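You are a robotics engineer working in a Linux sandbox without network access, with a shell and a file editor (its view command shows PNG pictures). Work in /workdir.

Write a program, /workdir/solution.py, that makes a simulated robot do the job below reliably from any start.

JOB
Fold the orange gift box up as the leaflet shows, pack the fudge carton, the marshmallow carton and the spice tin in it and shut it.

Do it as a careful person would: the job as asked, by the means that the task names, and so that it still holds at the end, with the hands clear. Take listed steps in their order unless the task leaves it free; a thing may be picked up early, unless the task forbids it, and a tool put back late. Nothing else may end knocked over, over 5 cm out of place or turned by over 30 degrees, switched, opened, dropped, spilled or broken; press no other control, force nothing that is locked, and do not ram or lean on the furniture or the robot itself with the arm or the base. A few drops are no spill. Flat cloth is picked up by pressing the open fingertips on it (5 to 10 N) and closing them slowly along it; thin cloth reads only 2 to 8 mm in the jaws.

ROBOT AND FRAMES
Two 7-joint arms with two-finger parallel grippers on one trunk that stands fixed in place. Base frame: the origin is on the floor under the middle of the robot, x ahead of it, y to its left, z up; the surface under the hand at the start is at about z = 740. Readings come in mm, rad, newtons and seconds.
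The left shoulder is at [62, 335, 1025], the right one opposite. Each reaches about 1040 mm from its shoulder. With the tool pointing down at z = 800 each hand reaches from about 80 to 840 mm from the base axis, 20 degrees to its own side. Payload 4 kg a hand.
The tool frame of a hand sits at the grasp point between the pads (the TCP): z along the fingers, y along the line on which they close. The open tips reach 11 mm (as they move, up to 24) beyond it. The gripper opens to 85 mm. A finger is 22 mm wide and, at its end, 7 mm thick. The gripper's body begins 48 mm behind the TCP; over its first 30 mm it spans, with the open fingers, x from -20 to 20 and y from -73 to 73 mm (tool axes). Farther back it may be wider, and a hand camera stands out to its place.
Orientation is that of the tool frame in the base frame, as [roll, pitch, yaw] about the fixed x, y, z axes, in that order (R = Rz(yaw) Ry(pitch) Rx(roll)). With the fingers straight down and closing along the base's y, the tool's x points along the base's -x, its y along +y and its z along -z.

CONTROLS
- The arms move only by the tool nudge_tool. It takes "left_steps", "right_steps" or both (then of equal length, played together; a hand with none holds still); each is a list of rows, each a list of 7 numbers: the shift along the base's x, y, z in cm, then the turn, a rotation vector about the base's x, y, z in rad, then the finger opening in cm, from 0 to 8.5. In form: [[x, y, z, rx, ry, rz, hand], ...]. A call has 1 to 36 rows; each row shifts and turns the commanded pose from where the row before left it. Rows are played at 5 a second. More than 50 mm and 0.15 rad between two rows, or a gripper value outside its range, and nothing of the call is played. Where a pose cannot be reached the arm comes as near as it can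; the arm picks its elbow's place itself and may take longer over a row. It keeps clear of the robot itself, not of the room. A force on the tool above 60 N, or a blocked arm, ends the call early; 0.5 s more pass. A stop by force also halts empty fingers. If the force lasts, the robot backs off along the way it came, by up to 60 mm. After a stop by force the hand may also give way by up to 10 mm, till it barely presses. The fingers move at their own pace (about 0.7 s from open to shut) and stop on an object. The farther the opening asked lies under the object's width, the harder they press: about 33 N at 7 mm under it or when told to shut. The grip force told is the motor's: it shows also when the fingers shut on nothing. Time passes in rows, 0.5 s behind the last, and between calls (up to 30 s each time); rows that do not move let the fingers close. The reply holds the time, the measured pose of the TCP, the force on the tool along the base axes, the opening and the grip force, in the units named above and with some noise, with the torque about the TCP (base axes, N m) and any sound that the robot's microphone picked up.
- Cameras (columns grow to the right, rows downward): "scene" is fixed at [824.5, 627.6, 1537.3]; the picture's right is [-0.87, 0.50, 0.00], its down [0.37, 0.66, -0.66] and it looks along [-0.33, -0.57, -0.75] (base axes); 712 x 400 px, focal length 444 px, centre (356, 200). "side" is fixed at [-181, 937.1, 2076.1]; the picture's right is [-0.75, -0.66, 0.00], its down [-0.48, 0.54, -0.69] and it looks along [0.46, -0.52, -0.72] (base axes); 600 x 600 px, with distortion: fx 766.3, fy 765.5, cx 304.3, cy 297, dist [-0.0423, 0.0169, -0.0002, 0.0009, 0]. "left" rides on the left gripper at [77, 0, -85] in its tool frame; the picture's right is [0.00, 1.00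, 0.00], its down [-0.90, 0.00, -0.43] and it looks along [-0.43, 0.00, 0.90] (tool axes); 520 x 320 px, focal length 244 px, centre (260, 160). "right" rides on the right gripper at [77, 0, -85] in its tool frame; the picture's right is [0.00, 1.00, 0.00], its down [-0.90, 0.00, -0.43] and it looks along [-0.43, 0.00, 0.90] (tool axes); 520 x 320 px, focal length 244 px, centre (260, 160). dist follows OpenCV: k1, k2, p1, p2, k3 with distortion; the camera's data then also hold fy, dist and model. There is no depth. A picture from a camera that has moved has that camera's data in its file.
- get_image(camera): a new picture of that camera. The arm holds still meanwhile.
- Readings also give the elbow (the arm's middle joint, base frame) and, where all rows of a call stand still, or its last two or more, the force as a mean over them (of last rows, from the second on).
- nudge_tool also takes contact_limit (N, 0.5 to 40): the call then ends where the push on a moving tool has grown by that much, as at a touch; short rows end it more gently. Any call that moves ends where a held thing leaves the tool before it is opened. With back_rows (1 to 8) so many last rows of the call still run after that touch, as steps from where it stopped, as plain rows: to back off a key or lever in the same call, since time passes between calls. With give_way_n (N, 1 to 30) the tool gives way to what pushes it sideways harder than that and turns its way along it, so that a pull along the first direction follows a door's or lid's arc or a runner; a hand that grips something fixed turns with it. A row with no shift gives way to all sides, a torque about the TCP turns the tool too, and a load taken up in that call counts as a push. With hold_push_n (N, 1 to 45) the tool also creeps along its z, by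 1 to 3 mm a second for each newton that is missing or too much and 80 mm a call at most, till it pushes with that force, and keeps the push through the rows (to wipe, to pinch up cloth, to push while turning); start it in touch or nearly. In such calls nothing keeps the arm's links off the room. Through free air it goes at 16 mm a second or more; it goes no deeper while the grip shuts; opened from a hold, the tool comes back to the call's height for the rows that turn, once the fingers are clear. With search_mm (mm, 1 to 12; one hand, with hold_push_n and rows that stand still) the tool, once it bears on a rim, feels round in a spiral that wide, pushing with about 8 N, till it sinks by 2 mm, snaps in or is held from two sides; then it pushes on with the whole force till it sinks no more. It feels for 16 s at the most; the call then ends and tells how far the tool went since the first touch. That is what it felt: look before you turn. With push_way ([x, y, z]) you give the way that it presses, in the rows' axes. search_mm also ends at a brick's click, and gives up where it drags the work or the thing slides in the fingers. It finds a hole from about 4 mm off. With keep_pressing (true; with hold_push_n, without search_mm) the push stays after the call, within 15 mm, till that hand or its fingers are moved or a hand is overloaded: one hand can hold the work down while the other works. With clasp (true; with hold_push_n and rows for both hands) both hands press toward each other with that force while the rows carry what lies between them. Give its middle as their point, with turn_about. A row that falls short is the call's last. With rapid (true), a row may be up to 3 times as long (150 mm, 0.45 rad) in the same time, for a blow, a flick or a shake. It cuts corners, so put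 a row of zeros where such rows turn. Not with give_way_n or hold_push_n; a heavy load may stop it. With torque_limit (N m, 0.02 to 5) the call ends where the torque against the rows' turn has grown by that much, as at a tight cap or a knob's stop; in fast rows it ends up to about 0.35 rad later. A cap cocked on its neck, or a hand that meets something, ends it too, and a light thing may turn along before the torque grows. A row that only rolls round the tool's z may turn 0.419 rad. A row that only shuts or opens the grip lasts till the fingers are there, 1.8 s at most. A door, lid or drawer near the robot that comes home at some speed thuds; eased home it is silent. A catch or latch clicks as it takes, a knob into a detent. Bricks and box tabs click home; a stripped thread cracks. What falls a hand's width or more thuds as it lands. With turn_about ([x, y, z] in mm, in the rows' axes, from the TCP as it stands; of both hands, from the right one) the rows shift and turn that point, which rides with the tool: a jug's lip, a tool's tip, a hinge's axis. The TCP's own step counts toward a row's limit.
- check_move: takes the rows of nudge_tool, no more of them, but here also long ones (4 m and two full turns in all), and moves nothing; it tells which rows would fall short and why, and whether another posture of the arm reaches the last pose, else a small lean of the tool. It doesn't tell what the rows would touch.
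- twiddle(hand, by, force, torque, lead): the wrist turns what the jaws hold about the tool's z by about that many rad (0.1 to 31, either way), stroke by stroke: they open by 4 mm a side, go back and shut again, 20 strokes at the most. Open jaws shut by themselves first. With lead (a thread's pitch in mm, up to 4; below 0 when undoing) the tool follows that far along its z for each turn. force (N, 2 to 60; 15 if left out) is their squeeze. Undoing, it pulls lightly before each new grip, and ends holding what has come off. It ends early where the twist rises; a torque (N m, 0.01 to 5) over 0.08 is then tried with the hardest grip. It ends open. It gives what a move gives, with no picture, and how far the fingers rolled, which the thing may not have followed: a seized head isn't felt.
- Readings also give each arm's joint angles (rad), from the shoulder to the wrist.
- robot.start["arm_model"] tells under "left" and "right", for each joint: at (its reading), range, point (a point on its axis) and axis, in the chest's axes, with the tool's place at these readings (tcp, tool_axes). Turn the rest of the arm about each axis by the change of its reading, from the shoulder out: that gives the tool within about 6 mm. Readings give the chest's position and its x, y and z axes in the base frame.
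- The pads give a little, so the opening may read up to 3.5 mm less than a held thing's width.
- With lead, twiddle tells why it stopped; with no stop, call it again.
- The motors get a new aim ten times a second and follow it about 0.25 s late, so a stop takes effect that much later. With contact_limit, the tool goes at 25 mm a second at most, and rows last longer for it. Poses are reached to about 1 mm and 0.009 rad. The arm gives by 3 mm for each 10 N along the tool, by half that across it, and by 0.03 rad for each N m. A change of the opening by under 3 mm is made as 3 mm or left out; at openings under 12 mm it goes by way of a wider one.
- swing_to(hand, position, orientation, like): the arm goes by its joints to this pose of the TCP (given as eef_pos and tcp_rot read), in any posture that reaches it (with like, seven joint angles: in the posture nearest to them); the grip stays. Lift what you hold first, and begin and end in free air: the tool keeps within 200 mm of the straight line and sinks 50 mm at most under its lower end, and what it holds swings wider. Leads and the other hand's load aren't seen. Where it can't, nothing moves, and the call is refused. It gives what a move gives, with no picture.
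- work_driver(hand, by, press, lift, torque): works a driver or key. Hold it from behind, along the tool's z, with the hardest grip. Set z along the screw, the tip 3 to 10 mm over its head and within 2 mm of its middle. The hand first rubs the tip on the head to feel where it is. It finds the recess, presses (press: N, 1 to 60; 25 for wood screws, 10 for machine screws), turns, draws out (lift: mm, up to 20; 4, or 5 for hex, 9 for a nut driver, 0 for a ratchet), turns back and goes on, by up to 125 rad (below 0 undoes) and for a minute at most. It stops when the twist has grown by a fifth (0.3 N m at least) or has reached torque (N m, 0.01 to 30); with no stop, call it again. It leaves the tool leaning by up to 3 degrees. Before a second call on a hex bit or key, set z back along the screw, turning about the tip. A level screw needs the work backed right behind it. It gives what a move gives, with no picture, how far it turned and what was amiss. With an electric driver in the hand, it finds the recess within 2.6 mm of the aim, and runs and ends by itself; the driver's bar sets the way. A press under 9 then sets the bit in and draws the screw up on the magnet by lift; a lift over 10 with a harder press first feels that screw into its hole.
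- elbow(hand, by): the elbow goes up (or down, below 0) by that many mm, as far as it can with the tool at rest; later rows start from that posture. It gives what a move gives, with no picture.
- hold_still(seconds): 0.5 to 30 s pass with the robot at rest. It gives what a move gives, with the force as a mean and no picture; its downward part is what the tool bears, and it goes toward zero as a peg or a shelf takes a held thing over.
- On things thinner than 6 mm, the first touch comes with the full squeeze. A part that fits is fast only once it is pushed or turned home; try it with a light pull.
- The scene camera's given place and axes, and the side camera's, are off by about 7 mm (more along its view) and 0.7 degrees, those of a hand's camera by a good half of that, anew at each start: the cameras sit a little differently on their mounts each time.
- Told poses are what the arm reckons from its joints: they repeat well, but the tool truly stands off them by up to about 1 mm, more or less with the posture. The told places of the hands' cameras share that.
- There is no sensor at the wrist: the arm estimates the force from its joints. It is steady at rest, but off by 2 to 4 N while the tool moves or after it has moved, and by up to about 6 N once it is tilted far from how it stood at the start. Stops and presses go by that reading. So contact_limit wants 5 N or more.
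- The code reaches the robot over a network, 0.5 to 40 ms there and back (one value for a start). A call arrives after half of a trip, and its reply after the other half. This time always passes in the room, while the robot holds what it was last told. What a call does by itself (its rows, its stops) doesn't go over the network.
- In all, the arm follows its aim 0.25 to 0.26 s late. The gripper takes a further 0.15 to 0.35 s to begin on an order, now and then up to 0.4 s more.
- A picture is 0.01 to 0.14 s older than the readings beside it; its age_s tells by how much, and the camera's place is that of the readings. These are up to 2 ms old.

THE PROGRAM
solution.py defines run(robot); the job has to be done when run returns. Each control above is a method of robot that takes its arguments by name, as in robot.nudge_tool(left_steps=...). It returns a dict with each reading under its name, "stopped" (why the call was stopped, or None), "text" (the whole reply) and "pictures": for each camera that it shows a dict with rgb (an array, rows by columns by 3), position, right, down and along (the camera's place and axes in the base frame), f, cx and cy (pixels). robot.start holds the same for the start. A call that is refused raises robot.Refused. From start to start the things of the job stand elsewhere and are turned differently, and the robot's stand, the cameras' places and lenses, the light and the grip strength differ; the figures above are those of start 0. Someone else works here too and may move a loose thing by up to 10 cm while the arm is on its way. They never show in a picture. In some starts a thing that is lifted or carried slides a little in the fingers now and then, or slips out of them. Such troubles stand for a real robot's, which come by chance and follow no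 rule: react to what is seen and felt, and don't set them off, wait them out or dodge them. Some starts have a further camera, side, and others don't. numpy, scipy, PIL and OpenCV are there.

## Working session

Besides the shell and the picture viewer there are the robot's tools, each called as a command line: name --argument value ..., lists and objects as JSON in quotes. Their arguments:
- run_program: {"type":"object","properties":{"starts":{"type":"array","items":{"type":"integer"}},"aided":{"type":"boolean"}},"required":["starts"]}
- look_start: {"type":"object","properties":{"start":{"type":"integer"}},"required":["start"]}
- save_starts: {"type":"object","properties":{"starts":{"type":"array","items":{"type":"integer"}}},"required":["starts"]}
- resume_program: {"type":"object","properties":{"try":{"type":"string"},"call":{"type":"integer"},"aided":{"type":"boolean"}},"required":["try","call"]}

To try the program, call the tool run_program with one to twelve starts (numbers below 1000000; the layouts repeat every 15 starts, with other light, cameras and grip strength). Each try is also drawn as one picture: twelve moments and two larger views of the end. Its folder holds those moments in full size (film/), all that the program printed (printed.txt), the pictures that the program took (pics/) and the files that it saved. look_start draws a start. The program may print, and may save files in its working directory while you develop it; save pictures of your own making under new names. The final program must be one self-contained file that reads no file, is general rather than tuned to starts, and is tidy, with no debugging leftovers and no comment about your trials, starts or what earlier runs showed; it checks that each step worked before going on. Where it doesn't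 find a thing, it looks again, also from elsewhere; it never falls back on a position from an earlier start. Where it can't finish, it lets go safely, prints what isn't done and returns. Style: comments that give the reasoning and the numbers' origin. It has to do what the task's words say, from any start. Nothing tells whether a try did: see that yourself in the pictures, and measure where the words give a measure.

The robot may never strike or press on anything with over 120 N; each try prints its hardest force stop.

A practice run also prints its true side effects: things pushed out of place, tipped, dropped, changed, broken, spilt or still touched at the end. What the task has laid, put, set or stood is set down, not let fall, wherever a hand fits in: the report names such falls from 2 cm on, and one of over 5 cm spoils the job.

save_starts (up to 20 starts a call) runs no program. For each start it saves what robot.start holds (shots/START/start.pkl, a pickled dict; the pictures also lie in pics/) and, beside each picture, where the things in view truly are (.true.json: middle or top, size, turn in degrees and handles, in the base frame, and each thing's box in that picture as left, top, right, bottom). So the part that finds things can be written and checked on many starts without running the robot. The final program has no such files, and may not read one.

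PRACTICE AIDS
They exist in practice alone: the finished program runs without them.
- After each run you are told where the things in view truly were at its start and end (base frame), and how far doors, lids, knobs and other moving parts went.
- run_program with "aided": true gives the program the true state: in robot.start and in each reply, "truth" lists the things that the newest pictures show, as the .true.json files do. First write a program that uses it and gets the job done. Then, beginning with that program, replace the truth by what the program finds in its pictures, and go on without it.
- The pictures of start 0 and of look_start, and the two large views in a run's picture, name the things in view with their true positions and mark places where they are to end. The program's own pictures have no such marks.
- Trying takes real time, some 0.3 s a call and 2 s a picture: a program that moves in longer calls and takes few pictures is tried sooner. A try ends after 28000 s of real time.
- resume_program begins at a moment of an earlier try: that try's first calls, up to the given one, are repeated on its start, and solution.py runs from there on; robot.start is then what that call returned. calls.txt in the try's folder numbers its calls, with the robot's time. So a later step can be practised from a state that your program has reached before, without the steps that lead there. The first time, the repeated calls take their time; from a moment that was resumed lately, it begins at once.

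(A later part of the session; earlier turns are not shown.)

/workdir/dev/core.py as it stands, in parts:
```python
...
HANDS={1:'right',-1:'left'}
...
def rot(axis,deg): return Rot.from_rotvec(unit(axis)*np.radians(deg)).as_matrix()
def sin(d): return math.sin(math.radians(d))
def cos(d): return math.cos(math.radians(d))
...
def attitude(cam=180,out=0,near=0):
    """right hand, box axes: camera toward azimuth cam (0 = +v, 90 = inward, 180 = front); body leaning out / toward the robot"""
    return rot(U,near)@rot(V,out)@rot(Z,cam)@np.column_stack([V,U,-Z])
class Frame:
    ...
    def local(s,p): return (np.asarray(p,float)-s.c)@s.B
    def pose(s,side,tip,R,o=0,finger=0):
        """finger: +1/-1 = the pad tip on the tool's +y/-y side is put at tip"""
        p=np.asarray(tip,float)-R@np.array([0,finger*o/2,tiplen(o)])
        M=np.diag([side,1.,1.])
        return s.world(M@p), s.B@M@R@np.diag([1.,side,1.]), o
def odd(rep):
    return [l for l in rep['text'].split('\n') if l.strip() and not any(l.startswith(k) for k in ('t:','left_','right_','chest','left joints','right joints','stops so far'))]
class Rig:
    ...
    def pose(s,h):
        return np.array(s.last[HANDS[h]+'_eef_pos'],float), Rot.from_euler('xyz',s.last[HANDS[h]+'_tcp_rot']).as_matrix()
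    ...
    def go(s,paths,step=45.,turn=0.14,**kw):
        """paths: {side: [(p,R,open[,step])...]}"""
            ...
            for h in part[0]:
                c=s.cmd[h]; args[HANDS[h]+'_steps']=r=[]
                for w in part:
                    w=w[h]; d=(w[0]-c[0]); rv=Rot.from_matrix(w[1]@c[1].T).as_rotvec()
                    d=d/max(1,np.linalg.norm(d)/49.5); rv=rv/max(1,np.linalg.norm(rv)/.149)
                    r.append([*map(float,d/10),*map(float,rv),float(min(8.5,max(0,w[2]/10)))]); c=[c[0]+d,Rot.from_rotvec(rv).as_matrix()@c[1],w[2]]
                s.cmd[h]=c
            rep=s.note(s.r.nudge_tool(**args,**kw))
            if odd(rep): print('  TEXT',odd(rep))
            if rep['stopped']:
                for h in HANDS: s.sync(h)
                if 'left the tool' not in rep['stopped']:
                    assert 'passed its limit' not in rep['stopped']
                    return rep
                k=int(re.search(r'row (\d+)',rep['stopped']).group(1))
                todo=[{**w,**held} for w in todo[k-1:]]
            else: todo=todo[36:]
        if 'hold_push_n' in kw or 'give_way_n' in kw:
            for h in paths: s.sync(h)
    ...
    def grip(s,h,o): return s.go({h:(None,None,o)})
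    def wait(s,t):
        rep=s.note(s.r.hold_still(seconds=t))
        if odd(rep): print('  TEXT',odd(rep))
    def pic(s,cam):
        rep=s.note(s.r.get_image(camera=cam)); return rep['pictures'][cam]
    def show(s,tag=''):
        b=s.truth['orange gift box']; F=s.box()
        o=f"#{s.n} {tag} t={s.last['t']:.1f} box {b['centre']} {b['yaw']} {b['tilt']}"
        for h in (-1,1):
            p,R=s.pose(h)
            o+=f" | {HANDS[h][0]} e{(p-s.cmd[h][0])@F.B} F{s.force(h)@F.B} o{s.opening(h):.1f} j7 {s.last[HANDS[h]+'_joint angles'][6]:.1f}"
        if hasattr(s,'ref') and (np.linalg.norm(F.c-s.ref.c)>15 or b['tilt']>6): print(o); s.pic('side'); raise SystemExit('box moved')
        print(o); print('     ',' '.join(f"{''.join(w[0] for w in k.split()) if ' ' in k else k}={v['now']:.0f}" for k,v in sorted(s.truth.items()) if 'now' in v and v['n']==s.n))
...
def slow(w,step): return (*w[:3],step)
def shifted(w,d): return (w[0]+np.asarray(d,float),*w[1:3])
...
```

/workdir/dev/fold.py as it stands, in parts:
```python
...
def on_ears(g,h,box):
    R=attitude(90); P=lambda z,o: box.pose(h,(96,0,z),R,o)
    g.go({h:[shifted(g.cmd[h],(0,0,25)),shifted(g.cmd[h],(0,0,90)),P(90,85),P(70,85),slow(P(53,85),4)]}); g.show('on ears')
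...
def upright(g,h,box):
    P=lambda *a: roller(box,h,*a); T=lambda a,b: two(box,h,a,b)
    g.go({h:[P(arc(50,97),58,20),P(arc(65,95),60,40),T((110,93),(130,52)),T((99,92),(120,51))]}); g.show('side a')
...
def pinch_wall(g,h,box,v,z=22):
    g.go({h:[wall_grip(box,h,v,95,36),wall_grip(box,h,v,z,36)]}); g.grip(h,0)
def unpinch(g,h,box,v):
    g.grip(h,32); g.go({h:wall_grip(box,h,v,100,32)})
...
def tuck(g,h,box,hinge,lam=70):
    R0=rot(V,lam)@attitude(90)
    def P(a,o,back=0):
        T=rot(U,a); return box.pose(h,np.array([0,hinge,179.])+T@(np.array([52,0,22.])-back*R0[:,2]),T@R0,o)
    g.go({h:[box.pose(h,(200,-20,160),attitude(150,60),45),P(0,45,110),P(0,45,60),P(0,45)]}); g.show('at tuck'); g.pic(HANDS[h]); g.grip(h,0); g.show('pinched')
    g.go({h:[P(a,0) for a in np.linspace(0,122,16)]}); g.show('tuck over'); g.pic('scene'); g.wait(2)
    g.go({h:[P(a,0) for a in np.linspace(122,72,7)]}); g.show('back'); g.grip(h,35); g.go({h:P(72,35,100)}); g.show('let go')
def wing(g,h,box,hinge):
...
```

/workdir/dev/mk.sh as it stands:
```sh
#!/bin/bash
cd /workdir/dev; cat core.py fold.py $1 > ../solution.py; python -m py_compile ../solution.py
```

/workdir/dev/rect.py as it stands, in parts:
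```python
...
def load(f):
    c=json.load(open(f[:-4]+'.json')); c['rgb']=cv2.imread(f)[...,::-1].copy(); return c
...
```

```bash
cd /workdir; cat $(ls -d runs/* | tail -1)/printed.txt | head -42| cut -c1-200
```

```text
#0 resumed t=179.1 box [462.0, -27.0, 741.0] -90.0 0 | l e[ 0.   0.6 10.1] F[-4.6 -3.6 24. ] o0.0 j7 1.7 | r e[0. 0. 0.] F[-1.7  2.3 -1.2] o0.0 j7 2.7
      
#1 on ears t=183.6 box [462.0, -27.0, 741.0] -90.0 0 | l e[0.2 1.8 4. ] F[-2.1  0.1  7.2] o86.8 j7 0.6 | r e[ 0.1 -0.   0.2] F[-1.5  2.3 -0.7] o0.0 j7 2.7
      bw=74 fw=68 lbe=90 lfe=92 liw=1 llw=0 low=49 lwt=1 rbe=87 rfe=91 riw=1 row=49 rwt=1
#2 side a t=184.9 box [462.0, -27.0, 742.0] -90.0 0 | l e[0.5 1.8 2.6] F[-1.4  0.   6. ] o87.2 j7 0.6 | r e[-0.4 -0.2 -0.1] F[-1.4  3.8 -1.4] o46.0 j7 2.7
      lbe=91 lfe=92 liw=1 low=49 lwt=1 rbe=90 rfe=91 riw=2 rlw=22 row=90 rwt=3
  TEXT ['stopped in row 6 (left hand): the held thing left the tool; the commanded pose is now the measured one']
#4 ears down t=198.4 box [462.0, -26.0, 742.0] -90.0 0 | l e[1.1 1.9 6.5] F[-3.8  1.2 15.2] o29.5 j7 0.5 | r e[ 0.1 -0.4  0.2] F[-1.4  3.8 -1.4] o45.5 j7 2.7
      lbe=90 lfe=92 liw=1 low=49 lwt=1 rbe=90 rfe=91 riw=3 rlw=9 row=88 rwt=3
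#5 side b t=199.7 box [463.0, -26.0, 741.0] -90.0 0 | l e[1.2 1.4 6.2] F[-2.8  0.7 14.1] o29.5 j7 0.5 | r e[1.3 0.7 0.7] F[1.5 2.  0.7] o43.2 j7 2.3
      lbe=90 lfe=92 liw=1 low=49 lwt=1 rbe=90 rfe=91 riw=14 rlw=12 row=90 rwt=46
#6 side c t=201.1 box [463.0, -26.0, 741.0] -90.0 0 | l e[1.1 0.7 5.7] F[-3.5 -0.7 14.7] o29.5 j7 0.5 | r e[0.1 0.4 1.9] F[0.5 1.7 3.1] o40.5 j7 2.0
      lbe=90 lfe=92 liw=1 low=49 lwt=1 rbe=90 rfe=91 riw=22 rlw=15 row=90 rwt=69
#7 side d t=202.8 box [464.0, -26.0, 741.0] -90.0 0 | l e[1.3 0.6 5.2] F[-3.6 -1.7 15.1] o29.5 j7 0.5 | r e[ 0.7 -0.5  2.9] F[ 2.3 -1.2  3.6] o34.8 j7 1.9
      lbe=90 lfe=92 liw=1 low=49 lwt=1 rbe=90 rfe=91 riw=53 rlw=16 row=90 rwt=70
#8 side e t=204.4 box [464.0, -26.0, 741.0] -89.0 0 | l e[1.5 1.3 5. ] F[-3.2 -0.1 14.6] o29.5 j7 0.5 | r e[-0.4 -0.1  1.7] F[-1.2 -0.3  2.7] o31.2 j7 1.9
      lbe=91 lfe=92 liw=1 llw=-1 low=49 lwt=1 rbe=90 rfe=91 riw=86 row=90 rwt=69
#9 left ears t=206.3 box [464.0, -26.0, 741.0] -89.0 0 | l e[ 0.9 -0.7 -1.5] F[-0.8  0.5 -0.6] o26.8 j7 0.6 | r e[ 0.4 -0.1  0.3] F[-2.1  0.9  0.5] o31.2 j7 1.9
      bw=82 lfe=89 liw=1 llw=-1 lwt=1 rbe=89 rfe=90 riw=86 rlw=16 row=89 rwt=70
#10 squeezed t=208.2 box [465.0, -16.0, 742.0] -90.0 0 | l e[ 0.7 -0.6 -1.4] F[-0.9  0.6 -0.4] o26.8 j7 0.6 | r e[ 0.6 -0.3  0.3] F[-1.8  1.3 -1. ] o9.2 j7 1.9
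      lbe=88 lfe=89 liw=1 llw=-1 lwt=1 rbe=90 rfe=90 riw=111 rlw=16 row=90 rwt=69
#11 squeezed t=209.7 box [465.0, -16.0, 742.0] -90.0 0 | l e[ 0.7 -0.6 -1.4] F[-0.9  0.5 -0.7] o26.8 j7 0.6 | r e[ 0.6 -0.3  0.4] F[-1.7  1.3 -0.9] o9.2 j7 1.9
      lbe=88 lfe=89 liw=1 llw=-1 lwt=1 rbe=90 rfe=90 riw=111 rlw=16 row=90 rwt=69
#12 carried t=211.0 box [537.0, -30.0, 742.0] -90.0 0 | l e[ 0.8 -0.5 -1.4] F[-1.   0.7 -0.8] o26.8 j7 0.6 | r e[ 0.1 -0.1 -0.1] F[-0.5  1.1 -0.2] o9.2 j7 2.1
      bw=83 fw=83 lfe=89 liw=1 lwt=1 rbe=90 rfe=90 riw=111 rlw=16 row=90 rwt=69
#13 on fold t=216.5 box [537.0, -31.0, 742.0] -90.0 0 | l e[ 1.7 -0.4  8.6] F[-3.  -2.7 16.6] o0.0 j7 2.1 | r e[ 0.7  0.2 -0.1] F[-0.6  2.6 -0.1] o9.2 j7 2.1
      bw=83 fw=83 lfe=89 lid=-1 rbe=90 rfe=90 riw=111 rlw=16 row=90 rwt=69 tf=-0
#14 loose t=217.7 box [537.0, -31.0, 742.0] -90.0 0 | l e[ 1.8 -0.4  8.4] F[-2.6 -2.5 16.3] o0.0 j7 2.1 | r e[ 0.6 -0.1  0.1] F[-0.9  1.7  0. ] o16.0 j7 2.1
      bw=83 fw=83 lfe=89 lid=-1 rbe=90 rfe=90 riw=108 rlw=16 row=90 rwt=71 tf=-0
#15 press 51 t=218.6 box [537.0, -31.0, 742.0] -90.0 0 | l e[ 2.2 -0.5 12.3] F[-2.7 -2.5 22.3] o0.0 j7 2.1 | r e[ 0.6 -0.1  0.1] F[-1.   1.7  0. ] o16.0 j7 2.1
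      bw=84 fw=84 lbe=88 lfe=89 lid=-1 rbe=90 rfe=90 riw=102 rlw=16 row=90 rwt=77
  TEXT ['heard: click, click']
#16 press 46 t=219.5 box [537.0, -31.0, 742.0] -90.0 0 | l e[ 2.3 -0.5 15.7] F[-3.4 -3.6 25.4] o0.0 j7 2.1 | r e[ 0.6 -0.1  0.1] F[-0.9  1.8  0. ] o16.0 j7 2.1
      bw=86 fw=86 lfe=89 lid=-1 rbe=90 rfe=90 riw=90 rlw=16 row=90 rwt=91 tf=-0
#17 press 41 t=220.4 box [537.0, -31.0, 743.0] -90.0 1 | l e[ 3.5 -0.5 19.6] F[-1.9 -4.8 31.2] o0.0 j7 2.1 | r e[ 0.5 -0.3  0.2] F[-1.1  1.7  0.1] o16.0 j7 2.1
      bw=86 fw=87 lfe=89 lid=-1 rbe=90 rfe=90 riw=86 rlw=16 row=90 rwt=95 tf=-0
#20 first done t=224.4 box [539.0, -31.0, 742.0] -90.0 0 | l e[ 0.7 -1.1 -1.1] F[-0.5 -1.1  3. ] o0.0 j7 2.2 | r e[ 0.6  0.1 -0.1] F[ 0.   1.5 -0.7] o9.5 j7 2.1
      bw=87 fw=87 lfe=89 lid=-1 rbe=90 rfe=90 riw=87 rlw=16 row=90 rwt=93 tf=-0
#22 side a t=228.6 box [539.0, -30.0, 742.0] -90.0 0 | l e[ 0.3 -1.  -0.7] F[-2.1 -1.   2.2] o45.5 j7 2.6 | r e[ 0.6  0.2 -0.1] F[-0.5  1.  -1.5] o9.2 j7 2.1
      lbe=90 lfe=90 liw=2 llw=-1 low=90 lwt=3 rbe=90 rfe=90 riw=87 row=90 rwt=93
#23 side b t=229.9 box [539.0, -31.0, 742.0] -90.0 0 | l e[-0.3 -0.8 -0.5] F[-4.3 -0.1  3.4] o42.8 j7 2.3 | r e[ 1.6 -0.   0. ] F[ 2.1  1.5 -1.7] o9.2 j7 2.1
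      lbe=90 lfe=90 liw=11 llw=-1 low=90 lwt=50 rbe=90 rfe=90 riw=87 row=90 rwt=93
```

```bash
cd /workdir
cat dev/layouts.py; python - <<'E'
import json,glob,numpy as np
XE=[335,395,345,410,437,385,490,280,505,355,290,295,420,320,335]
for n in range(15):
    T={}
    for f in glob.glob(f'shots/{n}/pics/*.true.json'):
        d=json.load(open(f)); d=d['things'] if isinstance(d,dict) else d
        for x in d: T[x['name']]=x
    o=f"{n:2d} xe={XE[n]} box {T['orange gift box']['centre'][:2]} {T['orange gift box']['yaw']:5.0f}"
    for k,sy in (('fudge carton',335),('marshmallow carton',335),('spice tin',-335)):
        if k in T:
            c=T[k]['centre']; o+=f" | {k[:3]} {c[0]:.0f},{c[1]:.0f} y{T[k]['yaw']:.0f} r{np.hypot(c[0]-62,c[1]-sy):.0f}"
        else: o+=f' | {k[:3]} ?'
    print(o)
print(T['fudge carton'],T['spice tin'],T['orange gift box inside'])
E
```

```text
import json,glob,numpy as np
XE=[335,395,345,410,437,385,490,280,505,355,290,295,420,320,335]
def layout(s):
    T={}
    for f in glob.glob(f'/workdir/shots/{s}/pics/*.true.json'):
        d=json.load(open(f))
        for x in (d['things'] if isinstance(d,dict) else d): T[x['name']]=x
    return T
if __name__=='__main__':
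    for s in range(15):
        T=layout(s); b=T['orange gift box']; c=np.array(b['centre'][:2]); a=np.radians(b['yaw']); u=np.array([np.cos(a),np.sin(a)]); v=np.array([-u[1],u[0]])
        P=sorted([c+127*v+k*121*u for k in (1,-1)],key=lambda p:p[1])
        print(s,'xe',XE[s],c,'rel',(b['yaw']+90+180)%360-180,'pins',[p.round().tolist() for p in P],'reach',round(np.linalg.norm(P[0]-[62,-335])),round(np.linalg.norm(P[1]-[62,335])),[(k[0],T[k]['centre'][:2]) for k in ('fudge carton','marshmallow carton','spice tin') if k in T], [k for k in T if 'gift' not in k and 'carton' not in k and 'spice' not in k])
 0 xe=335 box [525.0, 51.0]  -100 | fud 605,407 y167 r548 | mar 453,354 y-24 r391 | spi 722,-229 y-171 r668
 1 xe=395 box [558.0, -45.0]  -115 | fud 764,424 y-64 r708 | mar 472,183 y15 r437 | spi 624,-372 y-35 r563
 2 xe=345 box [548.0, 72.0]    58 | fud 694,333 y-10 r632 | mar 534,276 y-150 r476 | spi 602,-184 y125 r561
 3 xe=410 box [619.0, 103.0]   161 | fud 521,378 y-32 r461 | mar 601,411 y-91 r544 | spi 722,-220 y156 r670
 4 xe=437 box [591.0, -22.0]   -95 | fud 772,188 y84 r725 | mar 680,263 y-137 r622 | spi 566,-516 y52 r536
 5 xe=385 box [591.0, -35.0]   128 | fud 722,240 y146 r667 | mar 610,343 y-61 r548 | spi 703,-400 y-47 r644
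 6 xe=490 box [610.0, 6.0]   -92 | fud 821,184 y-10 r774 | mar 567,359 y-35 r506 | spi 783,-246 y-118 r726
 7 xe=280 box [570.0, -131.0]    48 | fud 487,185 y51 r451 | mar 620,148 y151 r589 | spi 541,-448 y-135 r492
 8 xe=505 box [605.0, -31.0]   -73 | fud 649,268 y103 r591 | mar 875,201 y-179 r824 | spi 768,-248 y25 r711
 9 xe=355 box [539.0, -79.0]     4 | fud 489,394 y74 r431 | mar 579,284 y-153 r520 | spi 660,-229 y155 r607
10 xe=290 box [528.0, -129.0]    20 | fud 555,225 y89 r505 | mar 700,321 y127 r638 | spi 698,-303 y106 r637
11 xe=295 box [478.0, 140.0]   -56 | fud 639,458 y-141 r590 | mar 521,419 y60 r467 | spi 546,-171 y-143 r511
12 xe=420 box [599.0, -17.0]  -165 | fud 688,300 y166 r627 | mar 652,200 y-10 r605 | spi 595,-392 y50 r536
13 xe=320 box [554.0, 93.0]   148 | fud 652,405 y-155 r594 | mar 490,419 y177 r436 | spi 621,-218 y74 r571
14 xe=335 box [566.0, -18.0]    76 | fud 610,347 y-101 r548 | mar 487,409 y47 r431 | spi 755,-315 y-165 r693
{'name': 'fudge carton', 'centre': [610.0, 347.0, 755.0], 'size': [70.0, 42.0, 30.0], 'yaw': -101.0, 'tilt': 0, 'foot_top_z': [740.0, 770.0], 'box': [263, 165, 305, 197]} {'name': 'spice tin', 'centre': [755.0, -315.0, 756.0], 'size': [49.0, 49.0, 32.0], 'yaw': -165.0, 'tilt': 0, 'foot_top_z': [740.0, 772.0]} {'name': 'orange gift box inside', 'top': [562.0, -17.0, 743.0], 'size': [152.0, 96.0], 'yaw': 76.0}
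```

```bash
cd /workdir; cat >> dev/fold.py <<'E'
def home(box,h,cam=150): return box.pose(h,(260,0,170),attitude(cam,10),85)
def pick(g,h,xy,yaw,width):
    """yaw: world direction of the item's long axis"""
    F=Frame(*xy,-90); cam=(h*yaw-35)%180+35
    P=lambda z,o: (F.pose(h,(0,0,z),attitude(cam),width)[0],F.pose(h,(0,0,z),attitude(cam))[1],o)
    g.go({h:[P(130,85),P(60,85),P(13,85)]}); g.grip(h,width-8); g.show('gripped')
    g.go({h:P(130,width-8)}); g.wait(1); g.show('lifted')
def put(g,h,box,u0,u1,v,cam,width):
    P=lambda u,z,o=width-8: (*box.pose(h,(h*u,v,z),attitude(cam),width)[:2],o)
    g.go({h:[P(u0,130),P(u0,40),slow(P(u0,20),10),slow(P(u1,19),10),slow(P(u1,15.5),3)]}); g.show('down')
    g.grip(h,width+5); g.go({h:[P(u1,45,width+5),P(u1,130,width+5)]}); g.show('put')
def brace(g,h,box):
    R=attitude(180,75); P=lambda u,z: box.pose(h,(u,-25,z),R)
    g.go({h:[P(150,110),P(94,85),slow(P(94,62),5)]}); g.show('braced')
def lid_point(th,s,n=1.5): return np.array([61.5-s*sin(th)+n*cos(th),59.6+s*cos(th)+n*sin(th)])
def tuck_point(th,tau,r,n=1.5): return lid_point(th,119.6,0)+[-r*sin(th+tau)+n*cos(th+tau),r*cos(th+tau)+n*sin(th+tau)]
def shut(g,h,box):
    def S(rear,near,o):
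        R=attitude(-90,0,near); return box.pose(h,(0,*rear),R,o,1 if R[1,1]>0 else -1)
    def T(th,tau,r=30,s=85):
        a=lid_point(th,s); d=a-tuck_point(th,tau,r); return S(a,math.degrees(math.atan2(d[1],d[0])),float(np.hypot(*d)))
    g.go({h:[S((80,260),0,85),S((80,160),0,85),S(lid_point(-5,92),0,85)]}); g.show('behind lid')
    g.go({h:[S(lid_point(th,s),n,85) for th,s,n in ((10,92,0),(20,91,0),(30,90,0),(40,88,5),(48,86,10))]}); g.show('lid 48'); g.pic('side')
    g.go({h:[T(52,75,42),T(56,90,36),T(58,105),T(60,112)]}); g.show('lid 60'); g.pic('side'); g.pic(HANDS[-h])
    g.go({h:[T(64,112),T(68,109,28),T(72,105,25)]}); g.show('lid 72'); g.pic('side'); g.pic(HANDS[-h])
    g.go({h:[S(lid_point(73,85),0,60),S(lid_point(78,85),-5,60),S(lid_point(84,85),-8,60),S(lid_point(88,85),-10,60),slow(S(lid_point(93,85),-10,60),4)]}); g.show('lid down'); g.wait(4)
    g.go({h:[S(lid_point(80,85),-10,60),S((0,200),0,60)]}); g.show('shut')
E
cat > dev/m4.py <<'E'
def run(robot):
    g=Rig(robot); g.pic('scene'); g.show('resumed'); g.ref=box=g.box()
    g.go({1:[box.pose(1,(150,0,170),attitude(180,30)),home(box,1)]})
    unpinch(g,-1,box,12); g.go({-1:home(box,-1)}); g.pic('scene')
    for name,h,w,u0,u1,v,cam in (('fudge carton',-1,42,-36,-36,2,180),('marshmallow carton',-1,42,22,0,2,180),('spice tin',1,49,55,50,-10,90)):
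        t=g.truth[name]
        pick(g,h,t['centre'][:2],t['yaw'] if w==42 else 90,w); put(g,h,g.box(),u0,u1,v,cam,w); g.go({h:home(box,h)}); g.pic('scene')
        print([(k,g.box().local(g.truth[k]['centre']),g.truth[k]['yaw']) for k in ('fudge carton','marshmallow carton','spice tin')])
    box=g.box()
    pinch_wall(g,1,box,-35,38); g.show('holds')
    tuck(g,-1,box,62); wing(g,-1,box,62); g.pic('side')
E
dev/mk.sh m4.py
```

```text
(no output)
```

resume_program --try "runs/031_start4" --call 111 --aided true

```text
start 4: the program crashed; ended at 267 s after 12 calls; force stops 0; side effects: gift box back is still touched; gift box lid is still touched; gift box flap is still touched; picture: runs/032_start4/film.png
truly, at the start (base frame, mm): orange gift box middle [591.0, -22.0, 741.0], turned -95.0 degrees; fudge carton middle [772.0, 188.0, 755.0], turned 84.0 degrees; orange gift box inside top [595.0, -22.0, 743.0], turned -95.0 degrees; marshmallow carton middle [680.0, 263.0, 756.0], turned -137.0 degrees; spice tin middle [566.0, -516.0, 756.0], turned 52.0 degrees; orange gift box right inner wall middle [576.0, -213.0, 741.0], turned to 0.0 degrees (shut 90.0, open 0.0); orange gift box right front ear middle [492.0, -136.0, 741.0], turned to -0.0 degrees (shut 90.0, open 0.0); orange gift box right wall top middle [578.0, -181.0, 741.0], turned to 0.0 degrees (shut 90.0, open 0.0); orange gift box right outer wall middle [581.0, -149.0, 741.0], turned to 0.0 degrees (shut 90.0, open 0.0); orange gift box right back ear middle [670.0, -151.0, 741.0], turned to 0.0 degrees (shut 90.0, open 0.0); orange gift box left front ear middle [512.0, 107.0, 741.0], turned to -0.0 degrees (shut 90.0, open 0.0); orange gift box front wall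 middle [501.0, -14.0, 741.0], turned to 0.0 degrees (shut 90.0, open 0.0); orange gift box left inner wall middle [607.0, 169.0, 741.0], turned to 0.0 degrees (shut 90.0, open 0.0); orange gift box left wall top middle [604.0, 138.0, 741.0], turned to 0.0 degrees (shut 90.0, open 0.0); orange gift box left outer wall middle [602.0, 105.0, 741.0], turned to 0.0 degrees (shut 90.0, open 0.0); orange gift box back wall middle [682.0, -29.0, 741.0], turned to -0.0 degrees (shut 90.0, open 0.0)
truly, at the end (base frame, mm): orange gift box middle [452.0, -68.0, 753.0], turned -83.0 degrees; fudge carton middle [772.0, 188.0, 755.0], turned 84.0 degrees; orange gift box inside top [456.0, -67.0, 754.0], turned -83.0 degrees; marshmallow carton middle [680.0, 263.0, 756.0], turned -137.0 degrees; spice tin middle [566.0, -516.0, 756.0], turned 52.0 degrees; orange gift box back wall middle [518.0, -60.0, 770.0], turned to 90.2 degrees (shut 90.0, open 0.0); orange gift box lid middle [490.0, -63.0, 848.0], turned to 44.4 degrees (shut 90.0, open 0.0); orange gift box left lid wing middle [476.0, 44.0, 849.0], turned to 1.0 degrees (shut 90.0, open 0.0); orange gift box left wall top middle [452.0, 28.0, 810.0], turned to 93.6 degrees (shut 90.0, open 0.0); orange gift box left outer wall middle [446.0, 31.0, 782.0], turned to 89.5 degrees (shut 90.0, open 0.0); orange gift box left front ear middle [413.0, 23.0, 787.0], turned to 89.5 degrees (shut 90.0, open 0.0); orange gift box tuck flap middle [479.0, -65.0, 911.0], turned to -93.4 degrees (shut 90.0, open 0.0); orange gift box front wall middle [397.0, -74.0, 793.0], turned to 89.4 degrees (shut 90.0, open 0.0); orange gift box right lid wing middle [498.0, -171.0, 847.0], turned to 11.8 degrees (shut 90.0, open 0.0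); orange gift box right back ear middle [502.0, -158.0, 774.0], turned to 89.5 degrees (shut 90.0, open 0.0); orange gift box right wall top middle [474.0, -161.0, 810.0], turned to 95.0 degrees (shut 90.0, open 0.0)
truly, parts that move: orange gift box right inner wall turns from 90 (shut) to 0 (open) degrees: 0 at the start, 0 to 110.8 on the way, 87.8 at the end; orange gift box right front ear turns from 90 (shut) to 0 (open) degrees: -0 at the start, -0 to 91.1 on the way, 89.5 at the end; orange gift box right wall top turns from 90 (shut) to 0 (open) degrees: 0 at the start, 0 to 95 on the way, 95 at the end; orange gift box right outer wall turns from 90 (shut) to 0 (open) degrees: 0 at the start, 0 to 90.5 on the way, 89.5 at the end; orange gift box right back ear turns from 90 (shut) to 0 (open) degrees: 0 at the start, 0 to 90.2 on the way, 89.5 at the end; orange gift box left front ear turns from 90 (shut) to 0 (open) degrees: -0 at the start, -0 to 92 on the way, 89.5 at the end; orange gift box front wall turns from 90 (shut) to 0 (open) degrees: 0 at the start, 0 to 89.4 on the way, 89.4 at the end; orange gift box left inner wall turns from 90 (shut) to 0 (open) degrees: 0 at the start, 0 to 108.8 on the way, 85.7 at the end
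#1 resumed t=251.0 box [541.0, -42.0, 742.0] -91.0 0 | l e[0. 0. 0.] F[-1.5 -0.4  0.7] o16.0 j7 2.0 | r e[0. 0. 0.] F[-2.   2.8 -0.8] o0.0 j7 2.5
      bw=89 fw=89 lbe=90 lfe=90 liw=86 llw=-1 low=90 lwt=95 lid=-1 rwt=92 tf=-0
  TEXT ['left hand out of reach, approached as far as the arm can: row 7 (row 7: joint 4 at its end (1 is at the shoulder); short by 10.0 mm and 0.035 rad)']
#8 gripped t=260.8 box [541.0, -42.0, 742.0] -91.0 0 | l e[ -1.4 -11.  117.9] F[-1.9 -0.   0.8] o34.5 j7 1.5 | r e[-0.3  0.3 -0.8] F[-0.8  1.6 -1. ] o85.2 j7 2.1
      lbe=90 llw=-1 lwt=95 lid=-1 rbe=90 rfe=90 riw=88 rlw=16 row=90 rwt=92 tf=-0
  TEXT ['left hand out of reach, approached as far as the arm can: row 1 (row 1: joint 4 at its end (1 is at the shoulder); short by 20.0 mm and 0.0 rad)']
#10 lifted t=263.0 box [541.0, -42.0, 742.0] -91.0 0 | l e[ -1.8 -13.2  19.6] F[-1.6  1.1 -0.2] o34.5 j7 1.5 | r e[-0.3  0.3 -0.8] F[-0.6  1.9 -0.8] o85.2 j7 2.1
      lbe=90 llw=-1 lwt=95 lid=-1 rbe=90 rfe=90 riw=88 rlw=16 row=90 rwt=92 tf=-0
#11 down t=267.4 box [452.0, -68.0, 753.0] -83.0 11 | l e[ -2.5 -11.2  35.9] F[-5.9  0.6 26.7] o34.5 j7 2.0 | r e[-0.4  0.  -0.5] F[-1.   1.3 -0.7] o85.2 j7 2.1
box moved
```

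```bash
cd /workdir; cat $(ls -d runs/* | tail -1)/printed.txt | head -42| cut -c1-200
```

```text
#1 resumed t=251.0 box [541.0, -42.0, 742.0] -91.0 0 | l e[0. 0. 0.] F[-1.5 -0.4  0.7] o16.0 j7 2.0 | r e[0. 0. 0.] F[-2.   2.8 -0.8] o0.0 j7 2.5
      bw=89 fw=89 lbe=90 lfe=90 liw=86 llw=-1 low=90 lwt=95 lid=-1 rwt=92 tf=-0
  TEXT ['left hand out of reach, approached as far as the arm can: row 7 (row 7: joint 4 at its end (1 is at the shoulder); short by 10.0 mm and 0.035 rad)']
#8 gripped t=260.8 box [541.0, -42.0, 742.0] -91.0 0 | l e[ -1.4 -11.  117.9] F[-1.9 -0.   0.8] o34.5 j7 1.5 | r e[-0.3  0.3 -0.8] F[-0.8  1.6 -1. ] o85.2 j7 2.1
      lbe=90 llw=-1 lwt=95 lid=-1 rbe=90 rfe=90 riw=88 rlw=16 row=90 rwt=92 tf=-0
  TEXT ['left hand out of reach, approached as far as the arm can: row 1 (row 1: joint 4 at its end (1 is at the shoulder); short by 20.0 mm and 0.0 rad)']
#10 lifted t=263.0 box [541.0, -42.0, 742.0] -91.0 0 | l e[ -1.8 -13.2  19.6] F[-1.6  1.1 -0.2] o34.5 j7 1.5 | r e[-0.3  0.3 -0.8] F[-0.6  1.9 -0.8] o85.2 j7 2.1
      lbe=90 llw=-1 lwt=95 lid=-1 rbe=90 rfe=90 riw=88 rlw=16 row=90 rwt=92 tf=-0
#11 down t=267.4 box [452.0, -68.0, 753.0] -83.0 11 | l e[ -2.5 -11.2  35.9] F[-5.9  0.6 26.7] o34.5 j7 2.0 | r e[-0.4  0.  -0.5] F[-1.   1.3 -0.7] o85.2 j7 2.1
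box moved
```

```bash
cd /workdir; python - <<'E'
s=open('dev/fold.py').read()
a=s.index('def pick('); b=s.index('def put(')
s=s[:a]+'''def pick(g,h,xy,yaw,width,lean=0):
    """yaw: world direction across the jaws"""
    F=Frame(*xy,-90); cam=(h*yaw-35)%180+35; R=attitude(cam)
    away=np.array([-h*(xy[1]+335*h),xy[0]-62,0]); axis=R[:,1]*np.sign(np.cross(R[:,1],-Z)@away)
    R=rot(axis,lean)@R
    P=lambda z,o: (*F.pose(h,(0,0,z),R,width)[:2],o)
    g.go({h:[P(100,85),P(60,85),P(14,85)]}); g.grip(h,width-8); g.show('gripped')
    g.go({h:P(100,width-8)}); g.wait(1); g.show('lifted')
def park(g,h,xy0,xy1):
    w=g.cmd[h]; d=np.r_[np.subtract(xy1,xy0),0]
    g.go({h:[shifted(w,d),shifted(w,d-[0,0,78]),slow(shifted(w,d-[0,0,86.5]),3)]}); g.grip(h,85); g.go({h:shifted(g.cmd[h],(0,0,90))})
'''+s[b:]
s=s.replace("g.go({h:[P(u0,130),P(u0,40)","g.go({h:[P(h*240,110),P(u0,110),P(u0,40)").replace("P(u1,130,width+5)]","P(u1,110,width+5)]")
s=s.replace("return box.pose(h,(260,0,170),attitude(cam,10),85)","return box.pose(h,(260,0,130),attitude(cam,10),85)")
open('dev/fold.py','w').write(s)
s=open('dev/core.py').read()
s=s.replace("""            if odd(rep): print('  TEXT',odd(rep))
            if rep['stopped']:""","""            if odd(rep): print('  TEXT',odd(rep))
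            assert 'short by' not in rep['text']
            if rep['stopped']:""")
open('dev/core.py','w').write(s)
E
cat > dev/m4.py <<'E'
def run(robot):
    g=Rig(robot); g.pic('scene'); g.show('resumed'); g.ref=box=g.box()
    g.go({1:[box.pose(1,(150,0,150),attitude(180,30)),home(box,1)]})
    unpinch(g,-1,box,12); g.go({-1:home(box,-1)}); g.pic('scene')
    pick(g,-1,(772,188),174,70,20); park(g,-1,(772,188),(560,400)); g.go({-1:home(box,-1)}); g.pic('scene'); g.pic('side')
    for name,h,w,u0,u1,v,cam in (('fudge carton',-1,42,-36,-36,2,180),('marshmallow carton',-1,42,22,0,2,180),('spice tin',1,49,55,50,-10,90)):
        t=g.truth[name]; print(t)
        pick(g,h,t['centre'][:2],t['yaw'] if w==42 else 90,w); put(g,h,g.box(),u0,u1,v,cam,w); g.go({h:home(box,h)}); g.pic('scene')
        print([(k,g.box().local(g.truth[k]['centre']),g.truth[k]['yaw']) for k in ('fudge carton','marshmallow carton','spice tin')])
    box=g.box()
    pinch_wall(g,1,box,-35,38); g.show('holds')
    tuck(g,-1,box,62); wing(g,-1,box,62); g.pic('side')
E
dev/mk.sh m4.py
```

```text
(no output)
```

resume_program --try "runs/031_start4" --call 111 --aided true

```text
start 4: the program crashed; ended at 339 s after 49 calls; force stops 0; side effects: gift box flap is still touched; gift box right side is still touched; gift box right inner is still touched; picture: runs/033_start4/film.png
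truly, at the start (base frame, mm): orange gift box middle [591.0, -22.0, 741.0], turned -95.0 degrees; fudge carton middle [772.0, 188.0, 755.0], turned 84.0 degrees; orange gift box inside top [595.0, -22.0, 743.0], turned -95.0 degrees; marshmallow carton middle [680.0, 263.0, 756.0], turned -137.0 degrees; spice tin middle [566.0, -516.0, 756.0], turned 52.0 degrees; orange gift box right inner wall middle [576.0, -213.0, 741.0], turned to 0.0 degrees (shut 90.0, open 0.0); orange gift box right front ear middle [492.0, -136.0, 741.0], turned to -0.0 degrees (shut 90.0, open 0.0); orange gift box right wall top middle [578.0, -181.0, 741.0], turned to 0.0 degrees (shut 90.0, open 0.0); orange gift box right outer wall middle [581.0, -149.0, 741.0], turned to 0.0 degrees (shut 90.0, open 0.0); orange gift box right back ear middle [670.0, -151.0, 741.0], turned to 0.0 degrees (shut 90.0, open 0.0); orange gift box left front ear middle [512.0, 107.0, 741.0], turned to -0.0 degrees (shut 90.0, open 0.0); orange gift box front wall middle [501.0, -14.0, 741.0], turned to 0.0 degrees (shut 90.0, open 0.0); orange gift box left inner wall middle [607.0, 169.0, 741.0], turned to 0.0 degrees (shut 90.0, open 0.0); orange gift box left wall top middle [604.0, 138.0, 741.0], turned to 0.0 degrees (shut 90.0, open 0.0); orange gift box left outer wall middle [602.0, 105.0, 741.0], turned to 0.0 degrees (shut 90.0, open 0.0); orange gift box back wall middle [682.0, -29.0, 741.0], turned to -0.0 degrees (shut 90.0, open 0.0)
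truly, at the end (base frame, mm): orange gift box middle [539.0, -40.0, 742.0], turned -91.0 degrees; fudge carton middle [541.0, 19.0, 758.0], turned 0.0 degrees; orange gift box inside top [543.0, -40.0, 743.0], turned -91.0 degrees; marshmallow carton middle [540.0, -39.0, 759.0], turned 178.0 degrees; spice tin middle [527.0, -89.0, 759.0], turned 50.0 degrees; orange gift box right front ear middle [502.0, -134.0, 770.0], turned to 89.5 degrees (shut 90.0, open 0.0); orange gift box right wall top middle [537.0, -135.0, 800.0], turned to 91.4 degrees (shut 90.0, open 0.0); orange gift box right inner wall middle [537.0, -132.0, 771.0], turned to 89.1 degrees (shut 90.0, open 0.0); orange gift box right outer wall middle [537.0, -139.0, 771.0], turned to 89.6 degrees (shut 90.0, open 0.0); orange gift box left lid wing middle [602.0, 67.0, 861.0], turned to -0.6 degrees (shut 90.0, open 0.0); orange gift box tuck flap middle [573.0, -41.0, 909.0], turned to 110.8 degrees (shut 90.0, open 0.0); orange gift box right back ear middle [571.0, -136.0, 770.0], turned to 89.5 degrees (shut 90.0, open 0.0); orange gift box lid middle [599.0, -41.0, 860.0], turned to 2.4 degrees (shut 90.0, open 0.0); orange gift box front wall middle [477.0, -39.0, 770.0], turned to 89.4 degrees (shut 90.0, open 0.0); orange gift box right lid wing middle [591.0, -149.0, 861.0], turned to 16.2 degrees (shut 90.0, open 0.0); orange gift box left wall top middle [541.0, 55.0, 799.0], turned to 93.6 degrees (shut 90.0, open 0.0)
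truly, parts that move: orange gift box right inner wall turns from 90 (shut) to 0 (open) degrees: 0 at the start, 0 to 89.1 on the way, 89.1 at the end; orange gift box right front ear turns from 90 (shut) to 0 (open) degrees: -0 at the start, -0 to 89.5 on the way, 89.5 at the end; orange gift box right wall top turns from 90 (shut) to 0 (open) degrees: 0 at the start, 0 to 91.5 on the way, 91.4 at the end; orange gift box right outer wall turns from 90 (shut) to 0 (open) degrees: 0 at the start, 0 to 89.6 on the way, 89.6 at the end; orange gift box right back ear turns from 90 (shut) to 0 (open) degrees: 0 at the start, 0 to 89.5 on the way, 89.5 at the end; orange gift box left front ear turns from 90 (shut) to 0 (open) degrees: -0 at the start, -0 to 89.5 on the way, 89.5 at the end; orange gift box front wall turns from 90 (shut) to 0 (open) degrees: 0 at the start, 0 to 89.4 on the way, 89.4 at the end; orange gift box left inner wall turns from 90 (shut) to 0 (open) degrees: 0 at the start, 0 to 85.6 on the way, 85.6 at the end
iw=86 llw=-1 low=90 lwt=94 lid=-1 riw=88 rwt=92 tf=-0
#38 lifted t=312.9 box [541.0, -41.0, 741.0] -91.0 0 | l e[ 0.6 -1.4 -0.4] F[-2.3 -0.  -0.9] o84.8 j7 1.9 | r e[-2.2  0.2 -1.7] F[-0.3  0.5 -0.8] o48.8 j7 1.5
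      bw=89 fw=89 lfe=90 liw=86 llw=-1 low=90 lwt=94 lid=-1 rlw=16 rwt=92 tf=-0
#39 down t=317.0 box [541.0, -41.0, 741.0] -91.0 0 | l e[ 0.9 -1.2 -0.3] F[-2.8 -0.1 -0.7] o84.8 j7 1.9 | r e[-1.7 -0.1  0.4] F[-0.5 -0.2  1.8] o48.8 j7 0.6
      bw=89 fw=89 lfe=90 liw=86 low=90 lwt=94 lid=-1 riw=88 rlw=16 row=90 rwt=92
#41 put t=319.2 box [539.0, -42.0, 741.0] -91.0 0 | l e[ 0.9 -1.1 -0.3] F[-2.9 -0.4 -0.6] o84.8 j7 1.9 | r e[-1.7  0.1  0.3] F[-1.2  0.7 -1.5] o54.5 j7 0.6
      bw=89 fw=89 liw=86 llw=-1 lwt=94 lid=-1 riw=88 rlw=16 row=90 rwt=92 tf=-0
[('fudge carton', array([-59.,   2.,  18.]), -1.0), ('marshmallow carton', array([-1.,  1., 19.]), 178.0), ('spice tin', array([ 49.2, -10.1,  19. ]), 50.0)]
#45 holds t=325.5 box [540.0, -40.0, 742.0] -92.0 0 | l e[ 0.9 -1.  -0.3] F[-3.1 -0.7 -1.3] o84.8 j7 1.9 | r e[-1.7  0.9 -0.7] F[-0.9  1.  -1. ] o9.5 j7 1.9
      bw=89 fw=89 lfe=90 liw=86 llw=-1 lwt=94 lid=-1 riw=89 rlw=16 row=90 rwt=92
#46 at tuck t=330.6 box [540.0, -40.0, 742.0] -92.0 0 | l e[-0.3 -0.5 -0.4] F[-2.4 -0.6  1.6] o45.2 j7 1.5 | r e[-1.7  0.9 -0.7] F[-0.9 -0.2  0.3] o9.5 j7 1.9
      bw=89 fw=89 liw=86 llw=-1 lwt=94 lid=-1 riw=89 rlw=16 row=90 rwt=92 tf=-0
#48 pinched t=332.1 box [539.0, -40.0, 741.0] -91.0 0 | l e[-0.4 -0.3 -0.1] F[-2.  -0.1  1.6] o2.8 j7 1.5 | r e[-1.7  0.9 -0.7] F[-1.3  0.9 -1.1] o9.5 j7 1.9
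      bw=89 fw=89 llw=-1 lwt=94 lid=2 rbe=90 riw=89 rlw=16 row=90 rwt=92 tf=-1
  TEXT ['left hand out of reach, approached as far as the arm can: row 30 (row 30: joint 2, 7 at its end (1 is at the shoulder); short by 4.0 mm and 0.087 rad)']
Traceback (most recent call last):
  File "solution.py", line 312, in run
    tuck(g,-1,box,62); wing(g,-1,box,62); g.pic('side')
    ~~~~^^^^^^^^^^^^^
  File "solution.py", line 258, in tuck
    g.go({h:[P(a,0) for a in np.linspace(0,122,16)]}); g.show('tuck over'); g.pic('scene'); g.wait(2)
    ~~~~^^^^^^^^^^^^^^^^^^^^^^^^^^^^^^^^^^^^^^^^^^^^^
  File "solution.py", line 78, in go
    assert 'short by' not in rep['text']
           ^^^^^^^^^^^^^^^^^^^^^^^^^^^^^
AssertionError
```

```bash
cd /workdir; cat $(ls -d runs/* | tail -1)/printed.txt | head -42| cut -c1-200
```

```text
#1 resumed t=251.0 box [541.0, -42.0, 742.0] -91.0 0 | l e[0. 0. 0.] F[-1.5 -0.4  0.7] o16.0 j7 2.0 | r e[0. 0. 0.] F[-2.   2.8 -0.8] o0.0 j7 2.5
      bw=89 fw=89 lfe=90 liw=86 llw=-1 low=90 lwt=95 lid=-1 rlw=16 rwt=92 tf=-0
#8 gripped t=261.9 box [541.0, -42.0, 742.0] -91.0 0 | l e[-0.  -0.7 -0.5] F[-1.8  0.9  1.2] o70.0 j7 2.4 | r e[-1.4 -0.1 -0.1] F[-0.8  1.6 -1. ] o85.2 j7 2.0
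      bw=89 liw=86 llw=-1 low=90 lwt=95 lid=-1 riw=88 rlw=16 row=90 rwt=92 tf=-0
#10 lifted t=265.0 box [541.0, -42.0, 742.0] -91.0 0 | l e[-0.2  0.4  1.4] F[-1. -1.  0.] o70.0 j7 2.4 | r e[-1.4 -0.1 -0.1] F[-0.9  1.8 -1. ] o85.2 j7 2.0
      fw=89 liw=86 llw=-1 low=90 lwt=95 lid=-1 riw=88 rlw=16 row=90 rwt=92 tf=-0
{'name': 'fudge carton', 'centre': [561.0, 400.0, 755.0], 'size': [70.0, 42.0, 30.0], 'yaw': 84.0, 'tilt': 0, 'foot_top_z': [740.0, 770.0], 'n': 16}
#18 gripped t=277.2 box [541.0, -42.0, 742.0] -91.0 0 | l e[-0.9 -0.5 -0.4] F[-2.4  0.8  0.7] o42.0 j7 1.2 | r e[-1.6  0.  -1.3] F[-1.2  0.3 -1.1] o85.2 j7 2.0
      bw=89 fw=89 llw=-1 low=90 lwt=95 lid=-1 riw=88 rlw=16 row=90 rwt=92 tf=-0
#20 lifted t=279.8 box [541.0, -42.0, 742.0] -91.0 0 | l e[-0.3  0.2  0.1] F[-1.7 -0.6  0.3] o42.0 j7 1.3 | r e[-1.6  0.1 -1.3] F[-1.6  0.5 -0.2] o85.2 j7 2.0
      bw=89 fw=89 llw=-1 low=90 lwt=95 lid=-1 riw=88 rlw=16 row=90 rwt=92 tf=-0
#21 down t=284.9 box [541.0, -42.0, 741.0] -91.0 0 | l e[-0.1 -0.4  1.1] F[-0.1  1.2  3. ] o42.0 j7 2.0 | r e[-1.7  0.1 -1.2] F[-1.3  0.6  0. ] o85.2 j7 2.0
      bw=89 fw=89 lfe=90 liw=86 llw=-1 low=90 lwt=95 lid=-1 riw=88 row=90 rwt=92
#23 put t=287.4 box [541.0, -42.0, 741.0] -91.0 0 | l e[-0.2 -0.7  0.1] F[-3.  -0.1 -0.4] o47.2 j7 2.0 | r e[-1.7  0.2 -1.2] F[-1.3  0.5  0. ] o85.2 j7 2.0
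      bw=89 fw=89 lfe=90 liw=86 llw=-1 low=90 lwt=95 lid=-1 rlw=16 rwt=92 tf=-0
[('fudge carton', array([-37. ,   0.4,  18. ]), -1.0), ('marshmallow carton', array([-307.4,  133.7,   16. ]), -137.0), ('spice tin', array([473.5,  33.3,  16. ]), 52.0)]
{'name': 'marshmallow carton', 'centre': [680.0, 263.0, 756.0], 'size': [60.0, 42.0, 32.0], 'yaw': -137.0, 'tilt': 0, 'foot_top_z': [740.0, 772.0], 'n': 25}
#27 gripped t=294.2 box [541.0, -42.0, 741.0] -91.0 0 | l e[-0.7 -0.7 -0.5] F[-1.1  0.3 -0.7] o41.2 j7 1.8 | r e[-1.7  0.1 -1.2] F[-1.2  1.1 -0.1] o85.2 j7 2.0
      lfe=90 liw=86 llw=-1 low=90 lwt=95 lid=-1 riw=88 rlw=16 row=90 rwt=92 tf=-0
#29 lifted t=296.6 box [541.0, -42.0, 741.0] -91.0 0 | l e[-0.3 -1.3 -0.5] F[1.1 0.9 0.4] o41.2 j7 1.9 | r e[-1.7  0.1 -1.2] F[-1.4  1.   0. ] o85.2 j7 2.0
      lfe=90 liw=86 llw=-1 low=90 lwt=95 lid=-1 riw=88 rlw=16 row=90 rwt=92 tf=-0
#30 down t=301.3 box [541.0, -41.0, 741.0] -91.0 0 | l e[-0.6 -1.3  1. ] F[-1.8 -0.2  2.2] o41.2 j7 2.0 | r e[-1.7  0.1 -1.2] F[-1.5  0.8 -0.4] o85.2 j7 2.0
      bw=89 fw=89 lfe=90 liw=86 low=90 lwt=94 lid=-1 riw=88 rlw=16 row=90 rwt=92
#32 put t=303.5 box [541.0, -41.0, 741.0] -91.0 0 | l e[-0.2 -1.2 -0.2] F[-2.8  1.4 -0.9] o47.2 j7 2.0 | r e[-1.7  0.2 -1.3] F[-1.5  0.8 -0.3] o85.2 j7 2.0
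      bw=89 fw=89 liw=86 llw=-1 lwt=94 lid=-1 riw=88 rlw=16 row=90 rwt=92 tf=-0
[('fudge carton', array([-59.,   1.,  18.]), 0.0), ('marshmallow carton', array([-0.,  1., 19.]), 179.0), ('spice tin', array([474.5,  33.3,  16. ]), 52.0)]
{'name': 'spice tin', 'centre': [566.0, -516.0, 756.0], 'size': [49.0, 49.0, 32.0], 'yaw': 52.0, 'tilt': 0, 'foot_top_z': [740.0, 772.0], 'n': 34}
#36 gripped t=310.4 box [541.0, -41.0, 741.0] -91.0 0 | l e[ 0.5 -1.4 -0.4] F[-2.3 -0.2 -0.8] o84.8 j7 1.9 | r e[-2.1  0.2 -0.8] F[-2.1  1.  -0.8] o48.8 j7 1.4
      bw=89 fw=89 lfe=90 liw=86 llw=-1 low=90 lwt=94 lid=-1 riw=88 rwt=92 tf=-0
#38 lifted t=312.9 box [541.0, -41.0, 741.0] -91.0 0 | l e[ 0.6 -1.4 -0.4] F[-2.3 -0.  -0.9] o84.8 j7 1.9 | r e[-2.2  0.2 -1.7] F[-0.3  0.5 -0.8] o48.8 j7 1.5
      bw=89 fw=89 lfe=90 liw=86 llw=-1 low=90 lwt=94 lid=-1 rlw=16 rwt=92 tf=-0
#39 down t=317.0 box [541.0, -41.0, 741.0] -91.0 0 | l e[ 0.9 -1.2 -0.3] F[-2.8 -0.1 -0.7] o84.8 j7 1.9 | r e[-1.7 -0.1  0.4] F[-0.5 -0.2  1.8] o48.8 j7 0.6
      bw=89 fw=89 lfe=90 liw=86 low=90 lwt=94 lid=-1 riw=88 rlw=16 row=90 rwt=92
#41 put t=319.2 box [539.0, -42.0, 741.0] -91.0 0 | l e[ 0.9 -1.1 -0.3] F[-2.9 -0.4 -0.6] o84.8 j7 1.9 | r e[-1.7  0.1  0.3] F[-1.2  0.7 -1.5] o54.5 j7 0.6
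      bw=89 fw=89 liw=86 llw=-1 lwt=94 lid=-1 riw=88 rlw=16 row=90 rwt=92 tf=-0
[('fudge carton', array([-59.,   2.,  18.]), -1.0), ('marshmallow carton', array([-1.,  1., 19.]), 178.0), ('spice tin', array([ 49.2, -10.1,  19. ]), 50.0)]
#45 holds t=325.5 box [540.0, -40.0, 742.0] -92.0 0 | l e[ 0.9 -1.  -0.3] F[-3.1 -0.7 -1.3] o84.8 j7 1.9 | r e[-1.7  0.9 -0.7] F[-0.9  1.  -1. ] o9.5 j7 1.9
      bw=89 fw=89 lfe=90 liw=86 llw=-1 lwt=94 lid=-1 riw=89 rlw=16 row=90 rwt=92
#46 at tuck t=330.6 box [540.0, -40.0, 742.0] -92.0 0 | l e[-0.3 -0.5 -0.4] F[-2.4 -0.6  1.6] o45.2 j7 1.5 | r e[-1.7  0.9 -0.7] F[-0.9 -0.2  0.3] o9.5 j7 1.9
      bw=89 fw=89 liw=86 llw=-1 lwt=94 lid=-1 riw=89 rlw=16 row=90 rwt=92 tf=-0
#48 pinched t=332.1 box [539.0, -40.0, 741.0] -91.0 0 | l e[-0.4 -0.3 -0.1] F[-2.  -0.1  1.6] o2.8 j7 1.5 | r e[-1.7  0.9 -0.7] F[-1.3  0.9 -1.1] o9.5 j7 1.9
      bw=89 fw=89 llw=-1 lwt=94 lid=2 rbe=90 riw=89 rlw=16 row=90 rwt=92 tf=-1
```

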